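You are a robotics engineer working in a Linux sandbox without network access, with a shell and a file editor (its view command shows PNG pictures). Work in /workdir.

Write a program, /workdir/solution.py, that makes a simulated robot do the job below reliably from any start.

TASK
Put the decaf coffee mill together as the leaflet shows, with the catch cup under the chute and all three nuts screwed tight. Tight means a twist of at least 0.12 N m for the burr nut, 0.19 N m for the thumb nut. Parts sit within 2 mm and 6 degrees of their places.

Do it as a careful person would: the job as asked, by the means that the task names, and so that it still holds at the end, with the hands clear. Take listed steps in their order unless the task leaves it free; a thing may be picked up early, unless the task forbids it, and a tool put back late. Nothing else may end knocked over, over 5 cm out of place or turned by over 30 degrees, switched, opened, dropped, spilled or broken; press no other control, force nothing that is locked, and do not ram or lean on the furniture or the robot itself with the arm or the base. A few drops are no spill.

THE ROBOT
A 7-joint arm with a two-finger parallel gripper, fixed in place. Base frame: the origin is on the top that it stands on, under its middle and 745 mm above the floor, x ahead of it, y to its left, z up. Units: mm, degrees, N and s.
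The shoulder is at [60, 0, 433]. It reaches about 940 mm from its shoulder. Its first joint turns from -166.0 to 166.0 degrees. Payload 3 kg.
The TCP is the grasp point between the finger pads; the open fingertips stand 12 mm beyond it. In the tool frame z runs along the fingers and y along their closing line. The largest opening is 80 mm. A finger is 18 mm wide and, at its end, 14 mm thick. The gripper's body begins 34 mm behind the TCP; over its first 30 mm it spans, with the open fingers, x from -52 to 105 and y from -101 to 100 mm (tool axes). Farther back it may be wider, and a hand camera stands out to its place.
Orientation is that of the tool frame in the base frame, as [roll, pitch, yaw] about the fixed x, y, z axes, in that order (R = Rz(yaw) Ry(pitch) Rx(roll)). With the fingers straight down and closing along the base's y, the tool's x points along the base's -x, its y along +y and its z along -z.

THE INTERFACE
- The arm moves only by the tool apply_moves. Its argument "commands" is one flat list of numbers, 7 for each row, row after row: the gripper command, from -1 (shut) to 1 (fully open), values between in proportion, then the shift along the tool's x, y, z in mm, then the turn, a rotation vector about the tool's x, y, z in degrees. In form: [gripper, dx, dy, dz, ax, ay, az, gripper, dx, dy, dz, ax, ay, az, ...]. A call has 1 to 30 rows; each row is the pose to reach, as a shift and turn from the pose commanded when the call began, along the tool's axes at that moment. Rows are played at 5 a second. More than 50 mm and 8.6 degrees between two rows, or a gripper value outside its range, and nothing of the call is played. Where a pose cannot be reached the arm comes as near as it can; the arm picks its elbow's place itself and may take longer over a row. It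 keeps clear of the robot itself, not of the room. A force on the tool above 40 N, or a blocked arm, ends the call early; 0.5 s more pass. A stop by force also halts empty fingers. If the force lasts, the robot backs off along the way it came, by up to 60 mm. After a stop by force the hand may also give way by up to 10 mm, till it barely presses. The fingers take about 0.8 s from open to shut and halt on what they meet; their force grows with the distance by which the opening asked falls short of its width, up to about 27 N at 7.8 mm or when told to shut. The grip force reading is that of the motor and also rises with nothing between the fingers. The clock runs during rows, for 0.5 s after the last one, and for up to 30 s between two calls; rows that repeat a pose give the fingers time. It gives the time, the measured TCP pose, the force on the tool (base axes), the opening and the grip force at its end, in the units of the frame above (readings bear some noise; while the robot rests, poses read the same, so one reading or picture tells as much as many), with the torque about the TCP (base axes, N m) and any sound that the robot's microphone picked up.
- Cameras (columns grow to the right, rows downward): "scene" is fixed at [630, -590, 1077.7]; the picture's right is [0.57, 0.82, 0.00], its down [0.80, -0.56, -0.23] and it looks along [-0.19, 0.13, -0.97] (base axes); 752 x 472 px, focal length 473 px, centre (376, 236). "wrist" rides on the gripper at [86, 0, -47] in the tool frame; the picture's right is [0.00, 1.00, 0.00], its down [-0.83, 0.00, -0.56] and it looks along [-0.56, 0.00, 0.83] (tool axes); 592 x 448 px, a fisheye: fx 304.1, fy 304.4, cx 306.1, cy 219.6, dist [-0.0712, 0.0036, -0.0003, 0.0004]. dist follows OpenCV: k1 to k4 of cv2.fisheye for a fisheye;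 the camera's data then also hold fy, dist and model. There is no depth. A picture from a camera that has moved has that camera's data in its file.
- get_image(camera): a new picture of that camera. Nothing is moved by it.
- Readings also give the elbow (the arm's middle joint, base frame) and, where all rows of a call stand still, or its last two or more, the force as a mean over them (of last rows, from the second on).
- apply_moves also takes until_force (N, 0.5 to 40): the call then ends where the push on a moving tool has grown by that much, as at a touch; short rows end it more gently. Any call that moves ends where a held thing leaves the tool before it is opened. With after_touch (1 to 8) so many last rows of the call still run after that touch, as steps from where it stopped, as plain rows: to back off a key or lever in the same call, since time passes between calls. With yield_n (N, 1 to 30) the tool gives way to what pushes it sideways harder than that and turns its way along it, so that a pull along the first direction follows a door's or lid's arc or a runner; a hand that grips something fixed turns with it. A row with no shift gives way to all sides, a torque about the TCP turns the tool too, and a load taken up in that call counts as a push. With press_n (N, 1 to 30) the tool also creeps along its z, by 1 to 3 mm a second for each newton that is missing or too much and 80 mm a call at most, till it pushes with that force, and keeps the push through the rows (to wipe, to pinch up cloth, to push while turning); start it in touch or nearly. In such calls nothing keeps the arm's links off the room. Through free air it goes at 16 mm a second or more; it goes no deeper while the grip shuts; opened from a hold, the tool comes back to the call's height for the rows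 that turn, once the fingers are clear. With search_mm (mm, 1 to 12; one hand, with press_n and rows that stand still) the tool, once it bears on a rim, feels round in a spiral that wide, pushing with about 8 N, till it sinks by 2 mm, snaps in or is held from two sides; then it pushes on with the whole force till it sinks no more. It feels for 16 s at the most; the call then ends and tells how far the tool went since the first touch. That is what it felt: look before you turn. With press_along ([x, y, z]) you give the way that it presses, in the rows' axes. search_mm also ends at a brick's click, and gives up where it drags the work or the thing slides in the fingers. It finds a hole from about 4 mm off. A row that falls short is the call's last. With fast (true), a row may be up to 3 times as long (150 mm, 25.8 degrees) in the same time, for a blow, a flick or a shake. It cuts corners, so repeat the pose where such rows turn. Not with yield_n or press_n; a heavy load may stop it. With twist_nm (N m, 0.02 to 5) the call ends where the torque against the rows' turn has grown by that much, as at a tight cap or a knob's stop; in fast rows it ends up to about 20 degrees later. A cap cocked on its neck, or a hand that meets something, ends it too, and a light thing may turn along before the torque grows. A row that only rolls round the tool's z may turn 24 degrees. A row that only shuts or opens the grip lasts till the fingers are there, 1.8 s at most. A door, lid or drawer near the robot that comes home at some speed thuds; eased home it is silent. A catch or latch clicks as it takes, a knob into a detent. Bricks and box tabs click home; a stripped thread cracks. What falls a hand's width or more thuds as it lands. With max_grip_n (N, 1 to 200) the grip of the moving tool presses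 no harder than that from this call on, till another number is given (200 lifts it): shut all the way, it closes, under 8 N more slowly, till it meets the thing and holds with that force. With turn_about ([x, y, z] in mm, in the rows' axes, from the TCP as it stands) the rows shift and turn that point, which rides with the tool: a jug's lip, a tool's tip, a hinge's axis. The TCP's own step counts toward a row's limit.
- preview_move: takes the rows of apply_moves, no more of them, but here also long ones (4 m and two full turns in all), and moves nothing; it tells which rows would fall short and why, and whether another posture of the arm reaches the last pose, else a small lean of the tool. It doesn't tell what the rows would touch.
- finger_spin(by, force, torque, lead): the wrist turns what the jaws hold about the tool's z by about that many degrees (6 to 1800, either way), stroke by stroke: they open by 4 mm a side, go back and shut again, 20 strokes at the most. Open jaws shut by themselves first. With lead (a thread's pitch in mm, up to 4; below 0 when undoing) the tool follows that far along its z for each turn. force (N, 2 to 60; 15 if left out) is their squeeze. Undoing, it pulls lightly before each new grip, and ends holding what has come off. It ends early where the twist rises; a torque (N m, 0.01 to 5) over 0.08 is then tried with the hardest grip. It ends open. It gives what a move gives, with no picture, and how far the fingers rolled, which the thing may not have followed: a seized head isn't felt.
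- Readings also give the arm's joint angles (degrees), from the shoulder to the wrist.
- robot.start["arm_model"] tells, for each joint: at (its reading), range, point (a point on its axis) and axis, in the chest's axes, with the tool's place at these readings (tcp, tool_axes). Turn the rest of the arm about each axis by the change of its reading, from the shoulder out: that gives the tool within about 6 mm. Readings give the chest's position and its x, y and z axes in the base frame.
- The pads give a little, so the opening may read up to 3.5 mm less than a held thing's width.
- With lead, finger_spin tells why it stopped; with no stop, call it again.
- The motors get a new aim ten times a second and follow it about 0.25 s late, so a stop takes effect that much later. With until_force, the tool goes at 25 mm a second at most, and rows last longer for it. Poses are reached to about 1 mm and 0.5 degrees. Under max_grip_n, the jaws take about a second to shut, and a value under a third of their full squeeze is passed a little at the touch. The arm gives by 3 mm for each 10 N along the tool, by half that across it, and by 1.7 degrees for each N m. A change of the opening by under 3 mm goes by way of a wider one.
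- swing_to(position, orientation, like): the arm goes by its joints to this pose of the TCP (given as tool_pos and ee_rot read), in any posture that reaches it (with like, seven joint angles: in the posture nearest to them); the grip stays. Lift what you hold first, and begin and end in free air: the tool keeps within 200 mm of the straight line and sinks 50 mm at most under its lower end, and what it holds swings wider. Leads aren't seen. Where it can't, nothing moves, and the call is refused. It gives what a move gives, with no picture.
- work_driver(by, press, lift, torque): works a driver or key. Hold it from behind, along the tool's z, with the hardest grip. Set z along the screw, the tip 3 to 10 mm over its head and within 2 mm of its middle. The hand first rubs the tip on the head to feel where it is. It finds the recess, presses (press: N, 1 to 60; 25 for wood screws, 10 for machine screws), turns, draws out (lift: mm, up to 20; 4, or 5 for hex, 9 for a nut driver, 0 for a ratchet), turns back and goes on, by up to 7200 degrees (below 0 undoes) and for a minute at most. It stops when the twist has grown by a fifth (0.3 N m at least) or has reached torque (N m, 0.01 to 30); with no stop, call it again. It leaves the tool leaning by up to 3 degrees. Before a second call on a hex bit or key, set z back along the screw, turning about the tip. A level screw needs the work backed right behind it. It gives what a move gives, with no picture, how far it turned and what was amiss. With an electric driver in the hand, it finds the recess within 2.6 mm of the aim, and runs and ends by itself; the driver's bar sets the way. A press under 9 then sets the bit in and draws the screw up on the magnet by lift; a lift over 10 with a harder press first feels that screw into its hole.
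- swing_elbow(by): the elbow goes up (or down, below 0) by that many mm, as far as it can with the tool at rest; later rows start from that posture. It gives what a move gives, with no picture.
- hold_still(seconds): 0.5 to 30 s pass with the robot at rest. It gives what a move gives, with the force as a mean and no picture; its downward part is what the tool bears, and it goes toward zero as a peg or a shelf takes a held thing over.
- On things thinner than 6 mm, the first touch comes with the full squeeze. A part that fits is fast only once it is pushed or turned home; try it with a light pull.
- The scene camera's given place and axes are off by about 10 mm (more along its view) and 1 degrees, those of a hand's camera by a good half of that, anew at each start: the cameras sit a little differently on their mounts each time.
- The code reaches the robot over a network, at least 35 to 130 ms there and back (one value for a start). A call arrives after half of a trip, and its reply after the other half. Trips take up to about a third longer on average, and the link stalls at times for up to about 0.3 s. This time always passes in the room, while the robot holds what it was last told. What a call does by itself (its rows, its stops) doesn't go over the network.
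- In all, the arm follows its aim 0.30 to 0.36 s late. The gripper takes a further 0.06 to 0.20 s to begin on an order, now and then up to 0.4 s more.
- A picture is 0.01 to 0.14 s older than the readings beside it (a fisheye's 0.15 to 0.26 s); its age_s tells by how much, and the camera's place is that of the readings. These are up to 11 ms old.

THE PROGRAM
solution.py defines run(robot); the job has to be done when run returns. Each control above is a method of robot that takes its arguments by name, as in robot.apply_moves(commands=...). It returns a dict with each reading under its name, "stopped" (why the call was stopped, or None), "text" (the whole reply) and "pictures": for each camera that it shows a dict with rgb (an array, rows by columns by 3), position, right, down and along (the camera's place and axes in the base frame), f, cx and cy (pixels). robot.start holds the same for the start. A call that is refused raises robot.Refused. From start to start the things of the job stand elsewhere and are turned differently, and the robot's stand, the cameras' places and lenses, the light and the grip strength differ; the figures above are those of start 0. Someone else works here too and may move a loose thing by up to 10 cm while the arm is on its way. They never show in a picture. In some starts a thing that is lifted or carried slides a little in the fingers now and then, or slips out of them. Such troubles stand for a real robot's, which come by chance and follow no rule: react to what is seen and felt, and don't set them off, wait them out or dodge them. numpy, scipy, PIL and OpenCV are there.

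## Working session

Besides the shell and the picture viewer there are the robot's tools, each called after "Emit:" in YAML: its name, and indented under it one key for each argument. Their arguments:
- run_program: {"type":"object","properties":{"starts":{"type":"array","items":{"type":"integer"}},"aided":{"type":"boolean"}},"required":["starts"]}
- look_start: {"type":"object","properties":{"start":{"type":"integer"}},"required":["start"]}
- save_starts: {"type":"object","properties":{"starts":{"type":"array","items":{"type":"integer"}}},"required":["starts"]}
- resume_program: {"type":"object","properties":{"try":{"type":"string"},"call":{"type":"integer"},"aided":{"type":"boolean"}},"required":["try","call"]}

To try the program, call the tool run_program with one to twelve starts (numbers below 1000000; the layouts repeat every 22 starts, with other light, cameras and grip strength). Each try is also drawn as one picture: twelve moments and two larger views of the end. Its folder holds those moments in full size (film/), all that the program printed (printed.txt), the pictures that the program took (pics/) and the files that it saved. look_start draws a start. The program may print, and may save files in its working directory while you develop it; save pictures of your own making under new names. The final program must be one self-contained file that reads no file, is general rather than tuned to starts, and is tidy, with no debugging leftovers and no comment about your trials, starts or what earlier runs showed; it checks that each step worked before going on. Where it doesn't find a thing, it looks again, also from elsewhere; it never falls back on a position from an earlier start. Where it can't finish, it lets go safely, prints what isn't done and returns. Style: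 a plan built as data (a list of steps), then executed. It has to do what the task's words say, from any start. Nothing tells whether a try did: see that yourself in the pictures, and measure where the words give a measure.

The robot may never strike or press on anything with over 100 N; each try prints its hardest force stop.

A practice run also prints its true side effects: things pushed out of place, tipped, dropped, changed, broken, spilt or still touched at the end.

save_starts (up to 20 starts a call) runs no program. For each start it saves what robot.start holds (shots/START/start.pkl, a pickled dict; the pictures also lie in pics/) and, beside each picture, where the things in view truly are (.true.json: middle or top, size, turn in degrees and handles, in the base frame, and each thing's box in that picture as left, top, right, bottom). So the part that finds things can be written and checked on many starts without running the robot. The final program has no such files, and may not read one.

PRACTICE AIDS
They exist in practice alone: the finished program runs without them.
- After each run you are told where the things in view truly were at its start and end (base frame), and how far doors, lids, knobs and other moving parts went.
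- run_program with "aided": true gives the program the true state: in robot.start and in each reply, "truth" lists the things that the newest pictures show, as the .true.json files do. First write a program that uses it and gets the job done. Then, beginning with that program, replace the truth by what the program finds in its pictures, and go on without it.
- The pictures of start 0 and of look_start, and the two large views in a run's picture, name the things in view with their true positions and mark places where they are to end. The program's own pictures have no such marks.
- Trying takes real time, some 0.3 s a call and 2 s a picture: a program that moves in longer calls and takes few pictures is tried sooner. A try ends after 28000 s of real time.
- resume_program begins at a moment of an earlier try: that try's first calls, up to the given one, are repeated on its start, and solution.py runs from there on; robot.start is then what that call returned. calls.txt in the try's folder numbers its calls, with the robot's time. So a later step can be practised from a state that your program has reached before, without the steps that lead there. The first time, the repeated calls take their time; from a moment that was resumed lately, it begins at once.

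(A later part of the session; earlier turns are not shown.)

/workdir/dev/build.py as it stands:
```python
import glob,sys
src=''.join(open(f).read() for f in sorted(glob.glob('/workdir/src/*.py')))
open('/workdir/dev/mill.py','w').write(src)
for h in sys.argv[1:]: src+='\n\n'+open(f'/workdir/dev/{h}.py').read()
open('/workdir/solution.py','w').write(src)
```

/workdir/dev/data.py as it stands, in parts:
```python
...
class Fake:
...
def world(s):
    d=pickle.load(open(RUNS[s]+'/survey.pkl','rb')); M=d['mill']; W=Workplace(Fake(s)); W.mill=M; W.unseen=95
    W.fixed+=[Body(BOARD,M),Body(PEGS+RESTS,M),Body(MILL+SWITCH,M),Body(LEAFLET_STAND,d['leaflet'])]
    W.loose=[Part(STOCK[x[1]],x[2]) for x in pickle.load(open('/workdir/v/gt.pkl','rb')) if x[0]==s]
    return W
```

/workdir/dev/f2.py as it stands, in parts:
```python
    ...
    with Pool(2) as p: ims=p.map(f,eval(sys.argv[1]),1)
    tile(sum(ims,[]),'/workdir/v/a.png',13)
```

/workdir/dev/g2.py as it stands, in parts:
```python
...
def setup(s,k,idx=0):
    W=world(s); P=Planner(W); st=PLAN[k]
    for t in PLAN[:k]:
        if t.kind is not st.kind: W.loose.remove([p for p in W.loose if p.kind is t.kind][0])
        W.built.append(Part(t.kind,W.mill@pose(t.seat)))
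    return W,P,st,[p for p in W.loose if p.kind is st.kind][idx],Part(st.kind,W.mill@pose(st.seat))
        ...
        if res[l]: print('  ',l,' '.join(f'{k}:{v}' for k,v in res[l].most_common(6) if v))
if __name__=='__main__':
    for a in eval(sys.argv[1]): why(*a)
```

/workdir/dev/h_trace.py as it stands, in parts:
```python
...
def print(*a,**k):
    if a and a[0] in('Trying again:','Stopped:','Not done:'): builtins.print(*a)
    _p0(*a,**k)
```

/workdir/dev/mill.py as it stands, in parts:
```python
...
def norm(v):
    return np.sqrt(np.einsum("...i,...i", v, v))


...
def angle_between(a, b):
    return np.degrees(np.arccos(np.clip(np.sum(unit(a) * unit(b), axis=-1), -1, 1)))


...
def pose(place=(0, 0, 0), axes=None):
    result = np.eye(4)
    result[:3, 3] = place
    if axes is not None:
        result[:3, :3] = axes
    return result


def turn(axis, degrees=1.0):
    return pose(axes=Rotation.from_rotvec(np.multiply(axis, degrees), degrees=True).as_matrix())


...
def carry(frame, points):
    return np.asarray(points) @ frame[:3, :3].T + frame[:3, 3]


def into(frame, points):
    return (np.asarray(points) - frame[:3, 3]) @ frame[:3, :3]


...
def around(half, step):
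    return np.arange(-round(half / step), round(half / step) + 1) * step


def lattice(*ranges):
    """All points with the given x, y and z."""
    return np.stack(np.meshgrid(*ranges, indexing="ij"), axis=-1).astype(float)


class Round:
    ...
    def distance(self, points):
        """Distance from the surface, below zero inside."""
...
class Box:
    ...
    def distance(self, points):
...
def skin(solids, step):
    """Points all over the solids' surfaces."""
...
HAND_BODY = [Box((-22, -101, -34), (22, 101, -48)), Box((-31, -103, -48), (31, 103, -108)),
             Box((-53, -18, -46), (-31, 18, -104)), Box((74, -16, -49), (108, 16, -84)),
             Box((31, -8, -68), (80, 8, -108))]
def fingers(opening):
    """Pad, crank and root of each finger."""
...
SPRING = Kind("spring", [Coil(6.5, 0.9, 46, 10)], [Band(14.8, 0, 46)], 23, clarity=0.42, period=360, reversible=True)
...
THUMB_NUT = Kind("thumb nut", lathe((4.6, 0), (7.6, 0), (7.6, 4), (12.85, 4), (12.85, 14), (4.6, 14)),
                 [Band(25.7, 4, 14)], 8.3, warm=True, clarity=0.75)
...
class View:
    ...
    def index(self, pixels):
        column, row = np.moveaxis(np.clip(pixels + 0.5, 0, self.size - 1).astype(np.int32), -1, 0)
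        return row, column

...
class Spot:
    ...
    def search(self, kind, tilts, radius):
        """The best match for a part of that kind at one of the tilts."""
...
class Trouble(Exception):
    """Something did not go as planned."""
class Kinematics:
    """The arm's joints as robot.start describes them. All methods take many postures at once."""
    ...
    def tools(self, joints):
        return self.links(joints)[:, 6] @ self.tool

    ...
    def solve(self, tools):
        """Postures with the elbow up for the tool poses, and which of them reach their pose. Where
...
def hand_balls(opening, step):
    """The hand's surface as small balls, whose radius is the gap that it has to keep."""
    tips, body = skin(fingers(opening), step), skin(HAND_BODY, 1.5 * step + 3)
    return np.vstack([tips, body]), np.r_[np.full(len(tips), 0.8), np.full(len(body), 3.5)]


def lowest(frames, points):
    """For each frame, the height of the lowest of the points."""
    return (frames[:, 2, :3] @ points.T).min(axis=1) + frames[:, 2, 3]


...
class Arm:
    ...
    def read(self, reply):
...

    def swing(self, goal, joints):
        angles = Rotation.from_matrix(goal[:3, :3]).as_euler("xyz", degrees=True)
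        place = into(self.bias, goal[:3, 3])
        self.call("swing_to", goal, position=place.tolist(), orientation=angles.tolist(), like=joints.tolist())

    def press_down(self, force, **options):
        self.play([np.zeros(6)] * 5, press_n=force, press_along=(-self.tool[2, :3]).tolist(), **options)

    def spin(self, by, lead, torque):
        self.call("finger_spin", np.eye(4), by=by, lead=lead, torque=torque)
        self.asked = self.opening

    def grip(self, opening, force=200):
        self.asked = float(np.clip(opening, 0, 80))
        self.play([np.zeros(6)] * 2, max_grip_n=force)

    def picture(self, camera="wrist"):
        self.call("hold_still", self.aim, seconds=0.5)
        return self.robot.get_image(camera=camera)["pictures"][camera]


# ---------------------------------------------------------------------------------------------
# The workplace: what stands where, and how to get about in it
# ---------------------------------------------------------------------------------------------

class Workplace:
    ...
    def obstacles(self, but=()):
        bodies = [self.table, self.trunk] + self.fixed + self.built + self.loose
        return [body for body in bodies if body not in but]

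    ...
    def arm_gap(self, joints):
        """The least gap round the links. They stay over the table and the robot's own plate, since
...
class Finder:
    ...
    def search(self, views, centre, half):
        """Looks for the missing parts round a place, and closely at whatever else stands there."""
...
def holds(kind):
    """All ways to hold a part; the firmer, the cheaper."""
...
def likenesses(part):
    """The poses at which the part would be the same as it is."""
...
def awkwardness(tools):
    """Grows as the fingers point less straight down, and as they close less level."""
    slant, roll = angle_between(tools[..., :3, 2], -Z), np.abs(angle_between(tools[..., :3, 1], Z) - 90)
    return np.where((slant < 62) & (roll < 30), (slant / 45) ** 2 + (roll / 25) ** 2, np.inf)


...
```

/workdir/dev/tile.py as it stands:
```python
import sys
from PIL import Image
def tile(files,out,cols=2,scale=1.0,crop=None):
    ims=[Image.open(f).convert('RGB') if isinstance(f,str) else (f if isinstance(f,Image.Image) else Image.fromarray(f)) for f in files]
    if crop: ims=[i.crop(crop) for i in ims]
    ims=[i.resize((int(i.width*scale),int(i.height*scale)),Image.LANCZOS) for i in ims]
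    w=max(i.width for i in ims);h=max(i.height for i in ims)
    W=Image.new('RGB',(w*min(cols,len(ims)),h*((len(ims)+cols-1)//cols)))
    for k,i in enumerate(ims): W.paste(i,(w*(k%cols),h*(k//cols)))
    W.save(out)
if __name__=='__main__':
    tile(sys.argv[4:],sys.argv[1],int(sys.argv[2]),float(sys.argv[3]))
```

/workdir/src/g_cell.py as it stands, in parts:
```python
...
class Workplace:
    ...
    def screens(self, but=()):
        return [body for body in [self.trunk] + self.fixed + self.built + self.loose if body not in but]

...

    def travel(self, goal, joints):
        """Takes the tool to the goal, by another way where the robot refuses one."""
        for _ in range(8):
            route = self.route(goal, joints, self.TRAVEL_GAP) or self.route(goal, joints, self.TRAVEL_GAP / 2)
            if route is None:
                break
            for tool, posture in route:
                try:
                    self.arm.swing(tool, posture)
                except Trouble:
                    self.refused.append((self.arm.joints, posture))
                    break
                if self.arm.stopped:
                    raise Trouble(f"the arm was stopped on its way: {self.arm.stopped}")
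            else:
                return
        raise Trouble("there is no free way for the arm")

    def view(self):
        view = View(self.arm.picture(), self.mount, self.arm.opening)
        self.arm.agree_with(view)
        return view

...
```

View /workdir/runs/017_start9/film.png

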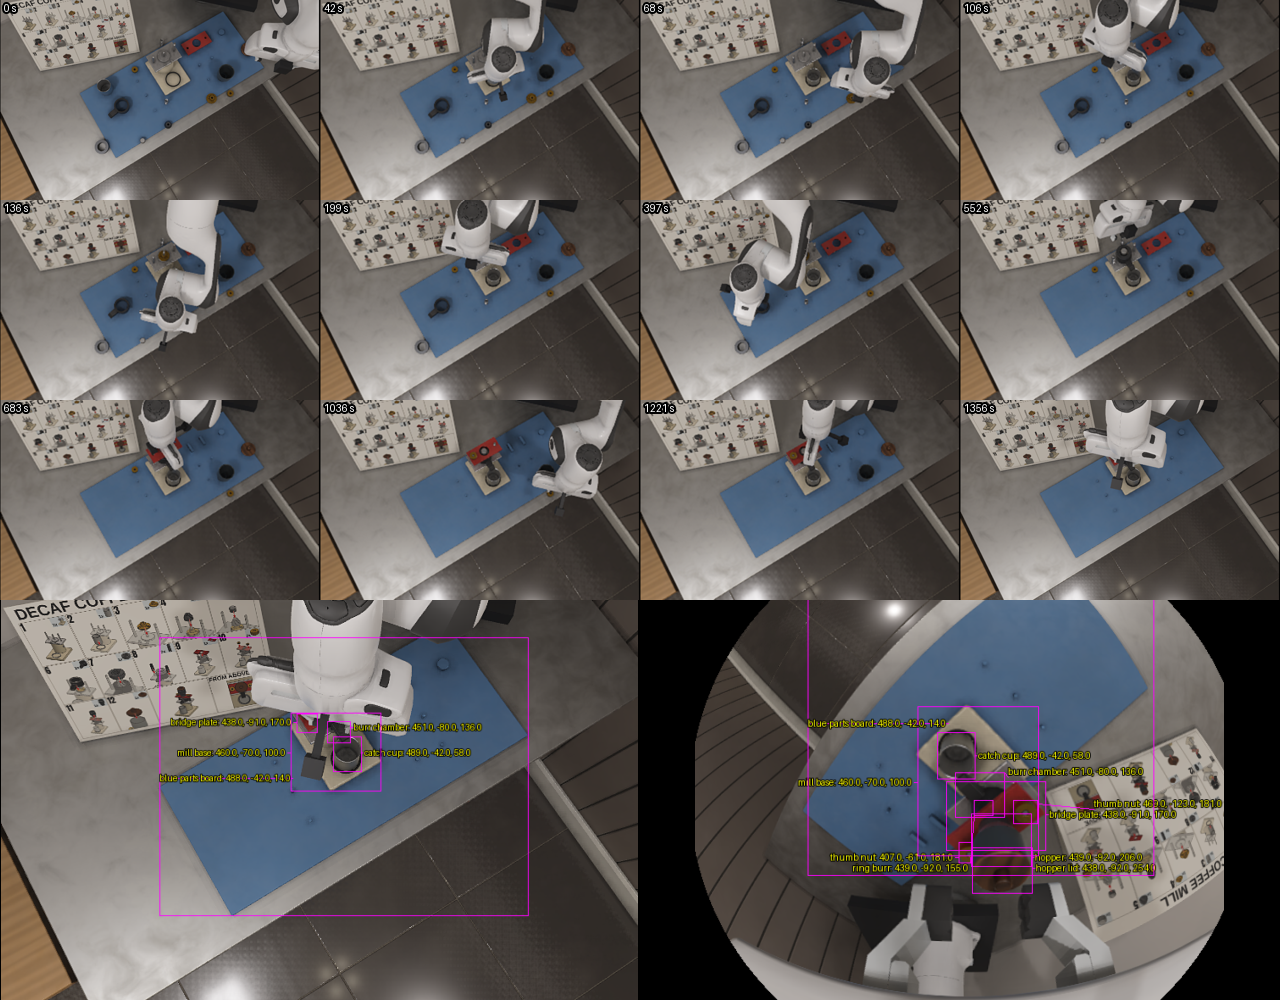

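```bash
cd /workdir; sed -n '/right post/,$p' runs/017_start14/log.txt | sed 's/  */ /g; s/\[ /[/g; s/ e=[^]]*]//; s/F=[^]]*]//; s/Tz=[^ ]*//' | cut -c1-200 | head -40; echo; grep -c '!!' runs/017_start*/log.txt; grep -B1 '!!' runs/017_start2/log.txt | sed 's/  */ /g; s/\[ /[/g; s/ e=[^]]*]//; s/F=[^]]*]//; s/Tz=[^ ]*//; s/swing_to was refused: //' | cut -c1-150 | head -70
```

```text
== slide a spring onto the right post cpu 55
 [537.6] swing p=[283.36 -53.99 121. ] tilt=10.9 w=23.6   dq=2 q=[-38 11 12 172 -48 10 -158] 
 [543.5] swing p=[272.31 -68.17 122.77] tilt=22.5 w=23.6   dq=0 q=[-18 10 0 170 1 23 -20] 
 [550.2] swing p=[250. -88.9 120.62] tilt=11.0 w=23.6   dq=2 q=[-15 11 3 171 89 10 -192] 
 examine (2s): spring [249.8 -54.5 23. ] tilt 0.0 sc 1.21 pic52 TRUE d=[-0.8 0.5 0. ] tilt 0
 direct (14s): hold lean -5 at [0.26 0. 43.49] c0.8 pick lean -5 c1.2 o30.8 put lean -5 c0.1
 [567.3] apply p=[249.38 -89.38 120.3 ] tilt=11.0 w=30.5   {'max_grip_n': 200} 
 [574.6] swing p=[249.78 -54.28 88.3 ] tilt=5.1 w=30.5   dq=1 q=[-12 27 8 156 141 -2 64] 
 take [-0.2 0.2 0. ] z 0.0 spring [249.6 -54.3 23. ] tilt 0.0 sc 1.20 pic53 TRUE d=[-0.6 0.3 -0. ] tilt 0
 [579.0] apply p=[249.48 -55.65 43.7 ] tilt=5.1 w=30.5   {'until_force': 5} 
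 [580.4] apply p=[249.38 -55.65 43.7 ] tilt=5.1 w=14.1   {'max_grip_n': 26} 
 [582.3] apply p=[249.78 -54.65 88.4 ] tilt=5.1 w=14.1   
 look_in_hand (0s): moved [0. -0. 0.] turned [0. 0. 0.] spring [249.5 -54. 67.4] tilt 0.0 sc 1.08 pic54 TRUE d=[-0.5 0. -0.4] tilt 0
 [585.4] swing p=[295.08 -63.15 119.2 ] tilt=3.7 w=14.1   dq=1 q=[-12 19 9 156 140 -2 65] 
 [586.6] swing p=[344.98 -72.95 165.5 ] tilt=13.2 w=14.1   dq=1 q=[-12 9 9 156 140 -2 66] 
 !! swing_to was refused: it found no way there; nothing moved [196. -381. 249.] [-71. -2. -0. 152. 3. 35. -163.]
 !! swing_to was refused: it found no way there; nothing moved [378. -269. 247.] [-38. -3. -0. 157. 60. 19. -38.]
 !! swing_to was refused: it found no way there; nothing moved [470. -256. 313.] [-33. -5. 4. 149. 71. 17. -49.]
 [589.4] swing p=[510.08 -86.55 288.6 ] tilt=36.3 w=14.1   dq=1 q=[-11 1 7 142 140 -2 66] 
 !! swing_to was refused: it found no way there; nothing moved [196. -381. 249.] [-71. -2. -0. 152. 3. 35. -163.]
 !! swing_to was refused: it found no way there; nothing moved [439. -316. 327.] [-37. -5. -1. 148. 62. 18. -39.]
 !! swing_to was refused: it found no way there; nothing moved [449. -325. 367.] [-41. -9. 4. 147. 71. 17. -49.]
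 [591.9] swing p=[540.98 -159.05 392.7 ] tilt=49.0 w=14.1   dq=3 q=[-16 -7 4 136 141 -2 64] 
 !! swing_to was refused: it found no way there; nothing moved [196. -381. 249.] [-71. -2. -0. 152. 3. 35. -163.]
 !! swing_to was refused: it found no way there; nothing moved [215. -435. 289.] [-71. 1. 0. 140. 2. 44. -163.]
Trying again: there is no free way for the arm
 !! swing_to was refused: it found no way there; nothing moved [432. -363. 366.] [-42. -7. -1. 144. 80. 21. -60.]
 !! swing_to was refused: it found no way there; nothing moved [646. -431. 472.] [-38. 15. 2. 106. 71. 21. -52.]
 !! swing_to was refused: it found no way there; nothing moved [696. -314. 598.] [-28. 5. 2. 106. 71. 21. -52.]
 !! swing_to was refused: it found no way there; nothing moved [547. -160. 432.] [2. -15. -20. 157. 3. -12. -166.]
 [598.8] swing p=[537.48 -232.15 508.7 ] tilt=62.1 w=14.1   dq=2 q=[-23 -15 3 131 143 -3 62] 
 !! swing_to was refused: it found no way there; nothing moved [390. -628. 598.] [-64. 5. 2. 106. 71. 21. -52.]
 !! swing_to was refused: it found no way there; nothing moved [470. -463. 439.] [-48. 1. 0. 127. 74. 22. -54.]
 !! swing_to was refused: it found no way there; nothing moved [404. -389. 439.] [-45. -15. -2. 145. 77. 20. -57.]
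 !! swing_to was refused: it found no way there; nothing moved [616. -475. 550.] [-42. 11. 2. 103. 72. 21. -53.]
Stopped: there is no free way for the arm
 !! swing_to was refused: it found no way there; nothing moved [188. -622. 815.] [-80. -11. 2. 103. 72. 21. -53.]
 !! swing_to was refused: it found no way there; nothing moved [664. -355. 675.] [-32. 1. 2. 103. 72. 21. -53.]
 !! swing_to was refused: it found no way there; nothing moved [535. -231. 549.] [-10. -23. -14. 152. 8. -13. -170.]
 [606.9] swing p=[498.68 -293.75 631.4 ] tilt=75.2 w=14.1   dq=1 q=[-30 -23 3 126 144 -3 60] 

runs/017_start14/log.txt:24
runs/017_start2/log.txt:42
runs/017_start9/log.txt:1
 look_in_hand (0s): moved [0. -0. 0.] turned [0. 0. 0.] burr nut [461.2 109.3 64.9] tilt 0.0 sc 0.94 pic26 TRUE d=[0.8 0.7 0.1] tilt 0
 !! it found no way there; nothing moved [394. -8. 247.] [27. 7. -37. 141. -160. -27. -72.]
 [196.4] swing p=[559.4 145.48 190.61] tilt=15.3 w=21.1   dq=1 q=[0 20 13 142 -13 4 -195] 
 !! it found no way there; nothing moved [368. -21. 208.] [27. 15. -37. 141. -160. -27. -72.]
 [197.8] swing p=[560. 145.58 221.31] tilt=15.2 w=21.1   dq=4 q=[-5 15 19 143 -10 8 -197] 
 !! it found no way there; nothing moved [368. -21. 208.] [27. 15. -37. 141. -160. -27. -72.]
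 [200.0] swing p=[542. 136.88 259.51] tilt=0.1 w=21.1   dq=5 q=[-7 9 23 137 -6 35 -204] 
 !! it found no way there; nothing moved [368. -21. 208.] [27. 15. -37. 141. -160. -27. -72.]
 [202.7] swing p=[569. 95.98 273.61] tilt=28.4 w=21.1   dq=4 q=[2 7 2 143 -68 6 -153] 
 !! it found no way there; nothing moved [368. -21. 208.] [27. 15. -37. 141. -160. -27. -72.]
 !! it found no way there; nothing moved [516. 90. 292.] [14. 3. -17. 142. -114. -11. -112.]
 !! it found no way there; nothing moved [429. -66. 267.] [19. 7. -37. 136. -160. -27. -72.]
 !! it found no way there; nothing moved [433. 39. 267.] [35. 7. -37. 136. -160. -27. -72.]
--
 [251.6] swing p=[615.93 -79.33 145.75] tilt=7.8 w=20.7   dq=1 q=[-10 30 1 129 -2 14 -52] 
 !! it found no way there; nothing moved [368. -21. 207.] [27. 15. -37. 141. -160. -27. -72.]
 [253.1] swing p=[595.13 -76.03 184.85] tilt=7.8 w=20.7   dq=2 q=[-10 22 2 134 -2 16 -52] 
 !! it found no way there; nothing moved [368. -21. 207.] [27. 15. -37. 141. -160. -27. -72.]
 [255.7] swing p=[571.73 14.17 240.25] tilt=25.0 w=20.7   dq=1 q=[1 12 -8 144 -58 -2 -84] 
 !! it found no way there; nothing moved [368. -21. 207.] [27. 15. -37. 141. -160. -27. -72.]
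 !! it found no way there; nothing moved [514. 60. 278.] [14. 6. -22. 143. -109. -15. -78.]
 !! it found no way there; nothing moved [429. -66. 267.] [19. 7. -37. 136. -160. -27. -72.]
 !! it found no way there; nothing moved [433. 39. 267.] [35. 7. -37. 136. -160. -27. -72.]
 !! it found no way there; nothing moved [489. 54. 246.] [6. 11. -8. 133. -151. -17. -31.]
 !! it found no way there; nothing moved [418. 4. 300.] [27. -3. -37. 141. -160. -27. -72.]
--
 [303.9] swing p=[595.99 17.53 229.27] tilt=28.1 w=20.8   dq=1 q=[9 19 -18 135 -81 -7 -60] 
 !! it found no way there; nothing moved [368. -22. 208.] [27. 15. -37. 141. -160. -27. -72.]
--
 [1245.5] swing p=[538.22 204.64 203.32] tilt=16.5 w=25.1   dq=1 q=[24 17 -1 144 -1 3 -128] 
 !! it found no way there; nothing moved [337. 10. 221.] [50. 11. -54. 148. -160. -27. 24.]
 [1247.2] swing p=[537.52 206.24 272.72] tilt=16.5 w=25.1   dq=0 q=[24 6 0 144 -2 13 -128] 
 !! it found no way there; nothing moved [337. 10. 221.] [50. 11. -54. 148. -160. -27. 24.]
 [1249.1] swing p=[542.32 193.44 294.32] tilt=27.8 w=25.1   dq=9 q=[29 4 -10 149 -22 0 -105] 
 !! it found no way there; nothing moved [337. 10. 221.] [50. 11. -54. 148. -160. -27. 24.]
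 !! it found no way there; nothing moved [398. -18. 268.] [42. 3. -54. 143. -160. -27. 24.]
 !! it found no way there; nothing moved [486. 190. 315.] [40. -1. -32. 148. -91. -14. -41.]
 !! it found no way there; nothing moved [373. 53. 288.] [50. -7. -54. 148. -160. -27. 24.]
 !! it found no way there; nothing moved [410. -63. 311.] [32. -7. -54. 143. -160. -27. 24.]
 [1252.2] swing p=[542.12 193.14 324.12] tilt=27.7 w=25.1   dq=8 q=[28 -1 -8 150 -16 4 -110] 
 !! it found no way there; nothing moved [337. 10. 221.] [50. 11. -54. 148. -160. -27. 24.]
--
 [1298.6] swing p=[602.56 -187.11 149.86] tilt=7.8 w=24.3   dq=0 q=[-19 30 0 126 -1 15 -33] 
 !! it found no way there; nothing moved [337. 10. 221.] [50. 11. -54. 148. -160. -27. 24.]
 [1300.1] swing p=[576.86 -178.21 189.46] tilt=7.8 w=24.3   dq=0 q=[-19 22 0 133 -1 17 -33] 
 !! it found no way there; nothing moved [337. 10. 221.] [50. 11. -54. 148. -160. -27. 24.]
 [1301.7] swing p=[550.96 -169.51 229.16] tilt=7.8 w=24.3   dq=1 q=[-20 13 0 139 -1 20 -33] 
 !! it found no way there; nothing moved [337. 10. 221.] [50. 11. -54. 148. -160. -27. 24.]
 [1304.5] swing p=[551.06 -12.31 266.56] tilt=26.5 w=24.3   dq=4 q=[-2 5 -8 148 -63 1 -24] 
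 !! it found no way there; nothing moved [337. 10. 221.] [50. 11. -54. 148. -160. -27. 24.]
 !! it found no way there; nothing moved [484. 73. 288.] [24. -0. -31. 148. -111. -13. 0.]
 !! it found no way there; nothing moved [397. -18. 268.] [42. 3. -54. 143. -160. -27. 24.]
 !! it found no way there; nothing moved [389. 76. 268.] [58. 3. -54. 143. -160. -27. 24.]
 !! it found no way there; nothing moved [373. 53. 288.] [50. -7. -54. 148. -160. -27. 24.]
--
 [1349.7] swing p=[568.27 -22.21 208.88] tilt=21.9 w=25.3   dq=1 q=[6 16 -15 142 -56 1 -31] 
 !! it found no way there; nothing moved [337. 10. 221.] [50. 11. -54. 148. -160. -27. 24.]
 !! it found no way there; nothing moved [500. 69. 267.] [28. 6. -35. 145. -108. -13. -4.]
 !! it found no way there; nothing moved [398. -18. 268.] [42. 3. -54. 143. -160. -27. 24.]
 !! it found no way there; nothing moved [390. 76. 268.] [58. 3. -54. 143. -160. -27. 24.]
 [1353.2] swing p=[629.87 56.19 317.98] tilt=34.0 w=25.3   dq=3 q=[11 8 -12 137 -56 2 -30] 
 !! it found no way there; nothing moved [337. 10. 221.] [50. 11. -54. 148. -160. -27. 24.]
 !! it found no way there; nothing moved [398. -18. 268.] [42. 3. -54. 143. -160. -27. 24.]
 !! it found no way there; nothing moved [522. 104. 312.] [31. 2. -33. 142. -108. -13. -3.]
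 !! it found no way there; nothing moved [373. 53. 288.] [50. -7. -54. 148. -160. -27. 24.]
--
 [1401.1] swing p=[588.44 -13.15 239.34] tilt=28.8 w=24.5   dq=2 q=[14 16 -25 137 -81 -5 -4] 
 !! it found no way there; nothing moved [337. 10. 221.] [50. 11. -54. 148. -160. -27. 24.]
```

```bash
cd /workdir; cat > dev/s1.py <<'EOF'
from data import *
import re
from scipy.spatial.transform import Slerp
rows=[]
for f in sorted(glob.glob('/workdir/runs/01[5-9]_*/log.txt')+glob.glob('/workdir/runs/02*/log.txt')):
    s=int(f.split('start')[1].split('/')[0]); K=Kinematics(Fake(s%22).start); q=None; held=False; t0=0
    for l in open(f):
        if 'max_grip_n' in l: held="200" not in l.split('max_grip_n')[1][:8]
        if 'finge p' in l: held=False; q=None
        m=re.search(r' q=\[([^\]]*)\]',l); t=re.match(r'\s+\[([\d.]+)\]',l)
        if m:
            n=np.array(m.group(1).split(),float)
            if q is not None: rows.append((1,held,q,n,K,float(t.group(1))-t0))
            q=n
        elif '!!' in l and q is not None:
            n=np.array(re.findall(r'\[([^\]]*)\]',l)[-1].split(),float); rows.append((0,held,q,n,K,0))
        if t: t0=float(t.group(1))
out=[]
for ok,held,a,b,K,dt in rows:
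    T=K.tools(np.linspace(a,b,40)); tilt=angle_between(T[:,:3,2],-Z); R=Rotation.from_matrix(T[:,:3,:3])
    S=Slerp([0,1],R[[0,-1]])(np.linspace(0,1,40)); dev=np.degrees((R*S.inv()).magnitude()).max()
    up=T[:,2,:3]; tip=angle_between(up,up[0]); tip1=angle_between(up,up[-1])
    P=T[:,:3,3]
    out.append((ok,held,tilt.max()-max(tilt[0],tilt[-1]),tip[-1],tip.max()-tip[-1],np.minimum(tip,tip1).max(),(tip+tip1).max()-tip[-1],dev,norm(P-np.linspace(P[0],P[-1],40)).max(),min(P[0,2],P[-1,2])-P[:,2].min(),np.degrees((R[0]*R[-1].inv()).magnitude()),abs(a-b)[4],abs(a-b)[6]))
out=np.array(out); np.set_printoptions(precision=0)
print('ok held dtilt tipend tipx minmax detour slerp line sink rot dj5 dj7')
R=out[out[:,0]==0]; print(R[np.argsort(R[:,6])][:25].astype(int))
for h in (0,1):
    O=out[(out[:,0]==1)&(out[:,1]==h)]; print(len(O),O.max(0).astype(int)); print(O[np.argsort(-O[:,6])][:10].astype(int))
EOF
cd dev; python3 s1.py
```

```text
Traceback (most recent call last):
  File "/workdir/dev/s1.py", line 16, in <module>
    n=np.array(re.findall(r'\[([^\]]*)\]',l)[-1].split(),float); rows.append((0,held,q,n,K,0))
               ~~~~~~~~~~~~~~~~~~~~~~~~~~~~~^^^^
IndexError: list index out of range
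```

```bash
cd /workdir/dev; sed -i "s/elif '!!' in l and q is not None:/elif '!!' in l and '[' in l and q is not None:/" s1.py; python3 s1.py
```

```text
ok held dtilt tipend tipx minmax detour slerp line sink rot dj5 dj7
[[  0   1   0  29   0  14   0   4  46   4  63  79  28]
 [  0   1   0  34   0  17   0   6  42   0  45  17  27]
 [  0   1   0  26   0  12   1   9  67   4  62  97  48]
 [  0   1   0  11   0   6   1   1  15   0  46  51   6]
 [  0   1   0   5   0   2   1   2  17   0  30  52  27]
 [  0   1   1  10   0   5   1   3  13   0  11  46  41]
 [  0   1   0  34   0  16   1   9  66   1  59 104  54]
 [  0   1   0   3   0   1   1   2  15   0  30  48  24]
 [  0   1   0  12   0   7   2   3  22   0  12  69  64]
 [  0   1   1  22   0  10   2   9  65   3  59 104  55]
 [  0   1   2   1   1   2   4   2  15   0  27  52  27]
 [  0   1   0  27   0  15   4   3  38   5  92  79  12]
 [  0   1   1  23   0  11   4   9  53   0  46 104  54]
 [  0   1   3  10   0   5   4   5  44   0  46  93  53]
 [  0   1   0  26   0  14   4  11  52   2  26  92  81]
 [  0   1   2  15   0   7   5   9  66   1  67  97  48]
 [  0   1   2  15   0   7   5   9  55   1  51  97  48]
 [  0   1   0  25   0  14   6   7  60   3  91 102  12]
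 [  0   1   2  16   0   7   6   9  57   0  52 104  54]
 [  0   1   2  27   0  15   6  13  80   2  29 138 129]
 [  0   1   3  27   0  15   8  15  89   1  29 144 134]
 [  0   1   3  24   0  15   8   8  62   0  97 102  12]
 [  0   1   3  24   0  15   8   8  54   0  82 102  12]
 [  0   1   5  21   0  14   8   7  57   0  87 102  12]
 [  0   1   4   8   0   4   9   8  60   0  58  97  48]]
296 [  1   0   2  37   9  22  21 177  90   3 179 149 284]
[[  1   0   0  25   9  19  21 177  15   0  64  23 284]
 [  1   0   0  26   8  19  21 177  12   0  62  23 284]
 [  1   0   0   5   9  10  19 175  14   0  59  52 256]
 [  1   0   0   5   9   9  19 175  14   0  59  51 258]
 [  1   0   0  18   0  13  18 177  90   3  47 149 187]
 [  1   0   0  17   2  16  16 175   2   0 133   8 222]
 [  1   0   0  18   2  17  15   8  12   0 137  19 151]
 [  1   0   0  18   1  17  15 175   3   0 133  10 222]
 [  1   0   0   4   2   7  15 175   3   0 117   4 241]
 [  1   0   0   5   2   7  14 176   5   0 129  13 223]]
143 [  1   1   0  34   8  25  33 177  82   1 178  81 258]
[[  1   1   0  18   8  25  33 177  42   0 136  33 194]
 [  1   1   0  17   8  24  32 177  42   0 136  33 194]
 [  1   1   0  28   6  21  18 175  29   0 137  69 145]
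 [  1   1   0   5   3   8  16   9  61   0 168   0 172]
 [  1   1   0   5   2   7  14   9  54   0 154   8 154]
 [  1   1   0  33   0  21   9  10  38   0  59  57 124]
 [  1   1   0   0   3   3   7   4  32   0   1  57  39]
 [  1   1   0   0   3   3   6   3  28   0   1  50  32]
 [  1   1   0  20   0  13   6   7  65   0  48  15 130]
 [  1   1   0   9   0   6   6   8  36   0  73  31  74]]
```

```bash
cd /workdir/dev; cat >> s1.py <<'EOF'
print()
seen=set()
for ok in (0,1):
  for r in sorted([r for r in rows if r[0]==ok],key=lambda r:norm(r[2]-r[3])):
    _,held,a,b,K,dt=r
    if (ok==0 and norm(a-b)<125) or (ok==1 and max(abs(a[4]),abs(b[4]))>85 and abs(a[4]-b[4])>15) or (ok==0 and max(abs(a[4]),abs(b[4]))<60):
        print(ok,int(held),a.astype(int)[3:],b.astype(int)[3:],round(dt,1))
EOF
python3 s1.py | sed -n '50,$p' | sed 's/  */ /g'
```

```text
0 1 [144 -58 -2 -84] [ 143 -109 -15 -78] 0
0 1 [166 -11 -14 53] [155 6 28 26] 0
0 1 [148 -63 1 -24] [ 148 -111 -13 0] 0
0 1 [137 -56 2 -30] [ 142 -108 -13 -3] 0
0 1 [ 143 -68 6 -153] [ 142 -114 -11 -112] 0
0 1 [142 -56 1 -31] [ 145 -108 -13 -4] 0
0 1 [135 -81 -7 -60] [ 141 -160 -27 -72] 0
0 1 [ 149 -22 0 -105] [148 -91 -14 -41] 0
0 1 [137 -81 -5 -4] [ 148 -160 -27 24] 0
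0 1 [144 -58 -2 -84] [ 133 -151 -17 -31] 0
0 1 [144 -58 -2 -84] [ 136 -160 -27 -72] 0
0 1 [144 -58 -2 -84] [ 141 -160 -27 -72] 0
0 1 [144 -58 -2 -84] [ 141 -160 -27 -72] 0
0 1 [144 -58 -2 -84] [ 136 -160 -27 -72] 0
1 1 [ 138 -121 -17 -66] [ 141 -160 -28 -71] 1.8
1 1 [135 -81 -7 -60] [ 138 -121 -17 -66] 2.2
1 1 [137 -81 -5 -4] [ 143 -120 -16 9] 2.2
1 1 [ 143 -120 -16 9] [ 148 -160 -27 24] 1.8
1 0 [ 139 -104 -7 21] [162 -44 13 22] 2.3
1 0 [ 170 -72 18 -124] [ 158 -157 -10 -186] 4.6
1 0 [ 166 -100 17 -76] [171 -4 -14 47] 4.2
1 0 [170 1 23 -20] [ 171 89 10 -192] 6.7
1 0 [170 1 23 -20] [ 171 89 10 -192] 6.7
1 0 [ 158 -157 -10 -186] [160 -8 37 1] 7.3
1 0 [ 171 89 10 -192] [156 141 -2 64] 7.3
1 0 [ 171 89 10 -192] [157 140 -2 66] 7.3
```

```bash
cd /workdir/dev; python3 - <<'EOF' | sed 's/  */ /g'
exec(open('s1.py').read().split("out=[]")[0])
for h in (0,1):
    A=np.array([(np.abs(r[2]-r[3]).max(),r[5],np.abs(r[2]-r[3])[:4].max()) for r in rows if r[0] and r[1]==h])
    for lo in range(0,290,30):
        B=A[(A[:,0]>=lo)&(A[:,0]<lo+30)]
        if len(B): print(h,lo,len(B),np.percentile(B[:,1],[0,25,50]))
EOF
head -3 ../runs/017_start2/calls.txt | cut -c1-200; grep -n -i "refus" ../runs/017_start2/calls.txt | head -3 | cut -c1-300
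```

```text
0 0 80 [1. 1.5 1.7]
0 30 59 [1.7 2.05 2.4 ]
0 60 91 [2.3 4. 4.4]
0 90 33 [3.2 3.7 4.7]
0 120 8 [3.9 4.17 4.2 ]
0 150 12 [4.7 6.15 6.3 ]
0 180 5 [5.6 5.7 5.7]
0 210 3 [6.5 7.15 7.8 ]
0 240 3 [6.8 7.05 7.3 ]
0 270 2 [7.8 7.82 7.85]
1 0 66 [1. 1.4 2.05]
1 30 29 [1.7 2.2 3.9]
1 60 20 [2.4 2.68 2.8 ]
1 90 9 [3. 3.3 3.4]
1 120 5 [4. 5.6 6.2]
1 150 6 [4.6 7.27 8.5 ]
1 180 4 [8.7 8.77 8.9 ]
1 210 3 [5.8 5.85 5.9 ]
1 240 1 [7. 7. 7.]
1 2.7 s swing_to
2 3.8 s hold_still
3 3.9 s get_image
```

```bash
cd /workdir; python3 - <<'EOF'
p='src/g_cell.py'; s=open(p).read()
a=s.index("    def travel(self, goal, joints):")
b=s.index("    def view(self):")
s=s[:a]+'''    def swing(self, goal, joints):
        """Goes straight by the joints, with a load in short stages. Tells whether the robot took them."""
        way = np.abs(joints - self.arm.joints) * (0.3, 1, 1, 1, 1, 2, 0.3)
        path = np.linspace(self.arm.joints, joints, 2 + (self.load is not None) * int(way.max() / 25))
        for tool, posture in zip([*self.kinematics.tools(path)[1:-1], goal], path[1:]):
            try:
                self.arm.swing(tool, posture)
            except Trouble:
                self.refused.append((self.arm.joints, joints))
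                return False
            if self.arm.stopped:
                raise Trouble(f"the arm was stopped on its way: {self.arm.stopped}")
        return True

    def travel(self, goal, joints):
        """Takes the tool to the goal, by another way where the robot refuses one."""
        for _ in range(8):
            route = self.route(goal, joints, self.TRAVEL_GAP) or self.route(goal, joints, self.TRAVEL_GAP / 2)
            if route is None:
                break
            if all(self.swing(*stop) for stop in route):
                return
        raise Trouble("there is no free way for the arm")

'''+s[b:]
open(p,'w').write(s)
EOF
python3 dev/build.py h_log h_trace h_known h_quick
cat > dev/g6.py <<'EOF'
from g2 import *
def plot(W,part,half=200,out=400,tools=(),opening=40,label=''):
    im=np.full((out,out,3),255,np.uint8); c=part.middle; sc=out/2/half
    px=lambda P:np.round(np.stack([out/2-(P[:,1]-c[1])*sc,out/2-(P[:,0]-c[0])*sc],1)).astype(np.int32)
    L=[]
    for b in W.screens():
        for so in b.solids:
            P=carry(b.frame,skin([so],8)); L.append((P[:,2].max(),P,b))
    for z,P,b in sorted(L,key=lambda e:e[0]):
        g=int(max(235-z*1.1,40)); h=cv2.convexHull(px(P))
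        if b is W.fixed[0]: cv2.polylines(im,[h],True,(0,0,255),1)
        else: cv2.fillPoly(im,[h],(255,60,60) if b is part else (g,min(g+40,255),g) if b in W.loose else (g,g,g))
    for t in tools:
        for so in fingers(opening)+HAND_BODY: cv2.polylines(im,[cv2.convexHull(px(carry(t,skin([so],500))))],True,(200,0,200),1)
    cv2.putText(im,label,(3,15),0,0.5,(0,0,0),1)
    return im
if __name__=='__main__':
    ims=[]
    for s,k,i in eval(sys.argv[1]):
        W,P,st,part,seat=setup(s,k,i); ims.append(plot(W,part,label=f'{s} {st.kind.name} {part.middle.round()} {part.tilt:.0f}'))
    while len(ims)%4: ims.append(ims[0]*0)
    Image.fromarray(np.vstack([np.hstack(ims[k:k+4]) for k in range(0,len(ims),4)])).save('/workdir/v/a.png')
EOF
cd dev; python3 -c "
from data import *
for s in (8,18,15,0,7):
    W=world(s); print(s,[(p.kind.name,p.middle.round()) for p in W.loose if p.kind in (SPRING,THUMB_NUT)])
" | sed 's/array//g; s/  */ /g'
```

```text
8 [('spring', ([367., 250., 35.])), ('spring', ([509., 162., 23.])), ('thumb nut', ([179., 22., 7.])), ('thumb nut', ([472., 123., 19.]))]
18 [('spring', ([210., 461., 35.])), ('spring', ([-97., 262., 12.])), ('thumb nut', ([254., 144., 7.])), ('thumb nut', ([-11., 434., 19.]))]
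15 [('spring', ([229., 454., 35.])), ('spring', ([367., 385., 35.])), ('thumb nut', ([206., 138., 7.])), ('thumb nut', ([394., 486., 7.]))]
0 [('spring', ([ 330., -118., 35.])), ('spring', ([ 298., -282., 35.])), ('thumb nut', ([ 443., -181., 19.])), ('thumb nut', ([ 145., -371., 7.]))]
7 [('spring', ([391., 457., 36.])), ('spring', ([304., 487., 23.])), ('thumb nut', ([ 62., 323., 7.])), ('thumb nut', ([360., 153., 10.]))]
```

```bash
cd /workdir/dev; python3 g6.py "[(8,8,0),(8,9,0),(18,6,1),(18,9,0),(15,9,0),(0,9,1),(7,8,0),(7,9,1)]"
```

```text
(no output)
```

View /workdir/v/a.png

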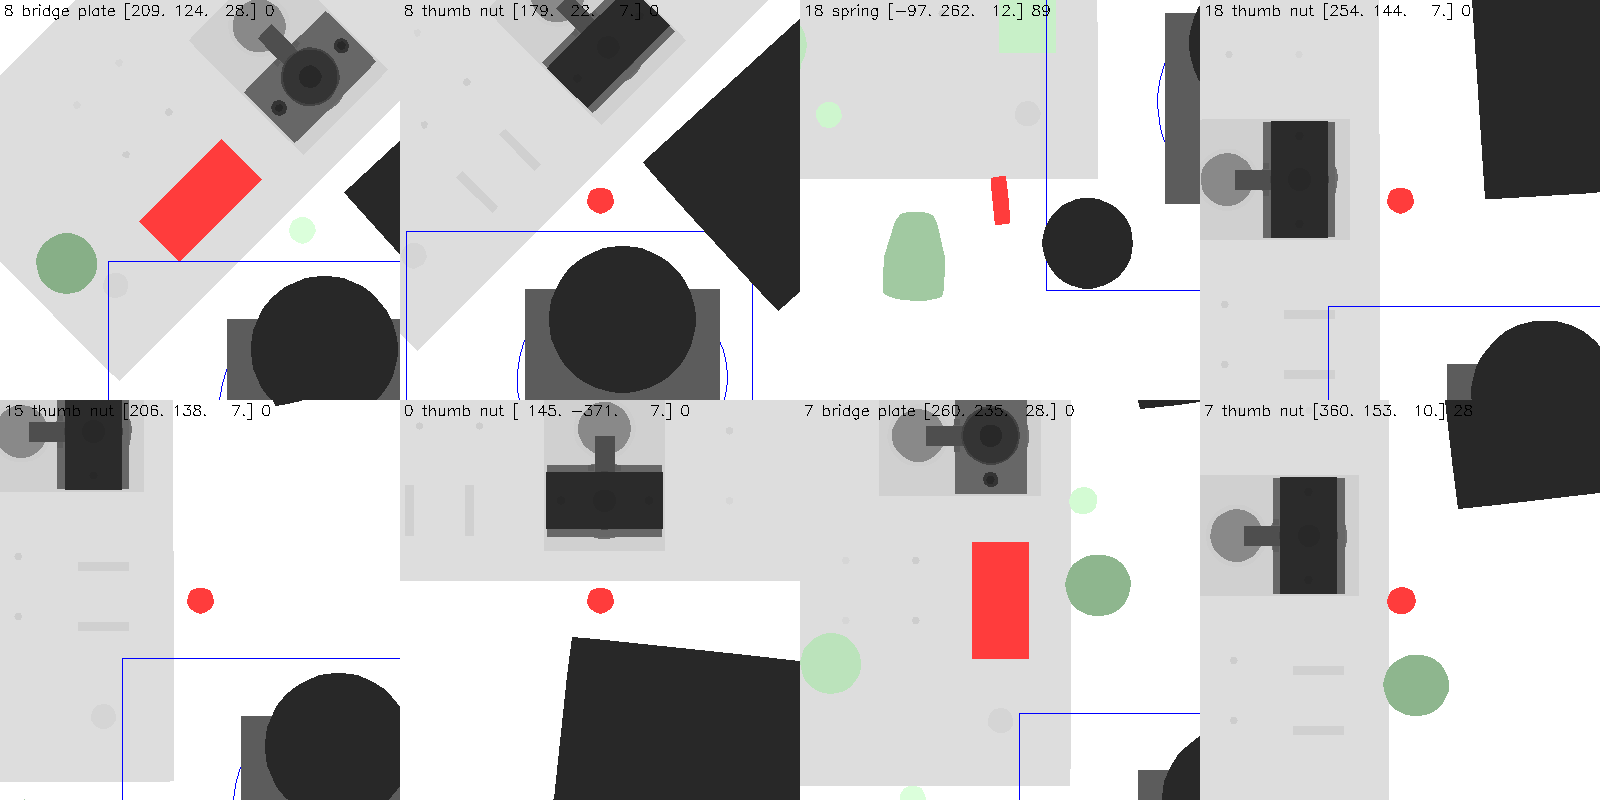

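```bash
cd /workdir/dev; cat > g7.py <<'EOF'
from g6 import *
from multiprocessing import Pool
def field(bodies,c,half=190,cell=3):
    g=lattice(c[0]+around(half,cell),c[1]+around(half,cell),np.arange(-6,200,cell)); P=g.reshape(-1,3); d=np.full(len(P),30.)
    for b in bodies:
        for so,m in zip(b.solids,b.middles):
            n=np.flatnonzero(norm(P-m)<so.reach+30)
            for k in np.array_split(n,len(n)//100000+1):
                if len(k): d[k]=np.minimum(d[k],so.distance(into(b.frame,P[k])))
    return g[0,0,0],cell,d.reshape(g.shape[:3])
def look(F,tools,pts):
    P=(pts@tools[:,:3,:3].transpose(0,2,1)+tools[:,None,:3,3]-F[0])/F[1]
    return ndimage.map_coordinates(F[2],np.moveaxis(P,-1,0),order=1,mode='nearest')
def f(a):
    s,k,i=a; W,P,st,part,seat=setup(s,k,i); F=field(W.obstacles([part]),part.middle); out=f'{a} {st.kind.name}\n'
    fr=likenesses(part)
    if not st.kind.keyed: fr=np.vstack([fr@turn(Z,x) for x in(0,5,10)])
    hs=[h for h in holds(st.kind) if awkwardness(fr@h.tool).min()<np.inf]; hs=hs[::max(1,len(hs)//500)]; best=None
    for off in (0,8,16,24):
        res=[]
        for h in hs:
            o=h.width+6+2*off
            if o>80: continue
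            pts,rad=hand_balls(o,8)
            for sg in ((1,-1) if off else (1,)):
                T=fr@h.tool@pose(sg*off*Y); T=T[(awkwardness(T)<np.inf)&(lowest(T,pts)>1)]
                if len(T):
                    D=look(F,T,pts)-rad; c=np.minimum(D[:,rad>1].min(1),np.where(D[:,rad<1].min(1)>0.2,99,D[:,rad<1].min(1)))
                    res+=[(x,h,t,o) for x,t in zip(c,T) if x>-6]
        res.sort(key=lambda r:-r[0]); res=res[:600]
        if not res: out+=f'  off {off}: none\n'; continue
        q,ok=W.kinematics.solve([r[2] for r in res]); good=next((j for j in np.flatnonzero(ok) if W.arm_gap(q[j])>3),None)
        out+=f'  off {off}: hand {res[0][0]:.1f} lean {res[0][1].lean} n>0 {sum(r[0]>0 for r in res)} ik {ok.sum()}'+(f' | with arm {res[good][0]:.1f} lean {res[good][1].lean} q {q[good].round()}' if good is not None else '')+'\n'
    print(out,end='',flush=True)
if __name__=='__main__':
    with Pool(2) as p: p.map(f,eval(sys.argv[1]),1)
EOF
time python3 g7.py "[(8,8,0),(8,9,0),(18,6,1),(18,9,0),(15,9,0),(0,9,1),(7,8,0),(7,9,1)]" | sed 's/  */ /g'
```

```text
(8, 8, 0) bridge plate
 off 0: hand -1.2 lean 55 n>0 0 ik 40
 off 8: hand 2.7 lean 55 n>0 5 ik 76
 off 16: none
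 off 24: none
(8, 9, 0) thumb nut
 off 0: hand -0.8 lean 45 n>0 0 ik 16
 off 8: hand -0.8 lean 45 n>0 0 ik 31
 off 16: hand -3.5 lean 45 n>0 0 ik 26
 off 24: hand -5.6 lean 45 n>0 0 ik 21
(18, 6, 1) spring
 off 0: none
 off 8: none
 off 16: none
 off 24: none
(18, 9, 0) thumb nut
 off 0: hand 9.1 lean 40 n>0 52 ik 598 | with arm -0.1 lean 30 q [ 25. 38. 3. 152. 101. 28. -21.]
 off 8: hand 9.9 lean 35 n>0 193 ik 577 | with arm 2.2 lean 25 q [ 30. 38. 1. 153. 113. 27. -25.]
 off 16: hand 9.4 lean 40 n>0 199 ik 555 | with arm 6.5 lean -5 q [ 47. 40. -5. 147. 153. 12. -180.]
 off 24: hand 11.2 lean -5 n>0 180 ik 540 | with arm 11.2 lean -5 q [ 46. 40. -6. 147. 155. 12. -173.]
(15, 9, 0) thumb nut
 off 0: hand 8.8 lean 45 n>0 17 ik 593 | with arm 8.8 lean 45 q [ 14. 41. 8. 153. 67. 34. -15.]
 off 8: hand 6.4 lean 50 n>0 12 ik 597 | with arm 6.4 lean 50 q [ 9. 43. 8. 152. 60. 37. -13.]
 off 16: hand 7.5 lean 30 n>0 12 ik 600 | with arm 5.1 lean 50 q [ 7. 43. 9. 153. 59. 36. -14.]
 off 24: hand 11.5 lean 30 n>0 22 ik 600 | with arm 11.5 lean 30 q [ 32. 37. 2. 160. 4. 13. 1.]
(7, 8, 0) bridge plate
 off 0: hand 13.4 lean 40 n>0 11 ik 181 | with arm 13.4 lean 40 q [ 67. 37. -4. 143. -24. 40. -4.]
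 off 8: hand 14.4 lean 40 n>0 67 ik 400 | with arm 14.4 lean 40 q [ 68. 36. -4. 143. -23. 39. -3.]
 off 16: none
 off 24: none
(0, 9, 1) thumb nut
 off 0: hand -1.7 lean 5 n>0 0 ik 183 | with arm -1.7 lean 5 q [-88. 42. 7. 146. -1. -5. 63.]
 off 8: hand -1.3 lean 5 n>0 0 ik 349 | with arm -1.3 lean 5 q [-89. 42. 6. 147. -2. -7. 68.]
 off 16: hand -1.5 lean 0 n>0 0 ik 390 | with arm -1.5 lean 0 q [-78. 42. -0. 150. 0. -11. 77.]
 off 24: hand -0.2 lean 0 n>0 0 ik 460 | with arm -0.2 lean 0 q [-79. 41. -0. 151. 0. -12. 76.]
(7, 9, 1) thumb nut
 off 0: hand 4.1 lean 25 n>0 19 ik 89 | with arm 4.1 lean 25 q [ 3. 40. 18. 150. 15. 3. -51.]
 off 8: hand 7.7 lean 20 n>0 17 ik 129 | with arm 7.7 lean 20 q [ -8. 42. 24. 152. 9. -3. -45.]
 off 16: hand 7.9 lean 25 n>0 15 ik 110 | with arm 7.9 lean 25 q [ 2. 39. 20. 151. 23. 4. -53.]
 off 24: hand 6.2 lean 25 n>0 9 ik 115 | with arm 1.8 lean 20 q [ -9. 41. 28. 153. 21. -2. -50.]
real	0m16.988s
user	0m32.270s
sys	0m0.299s
```

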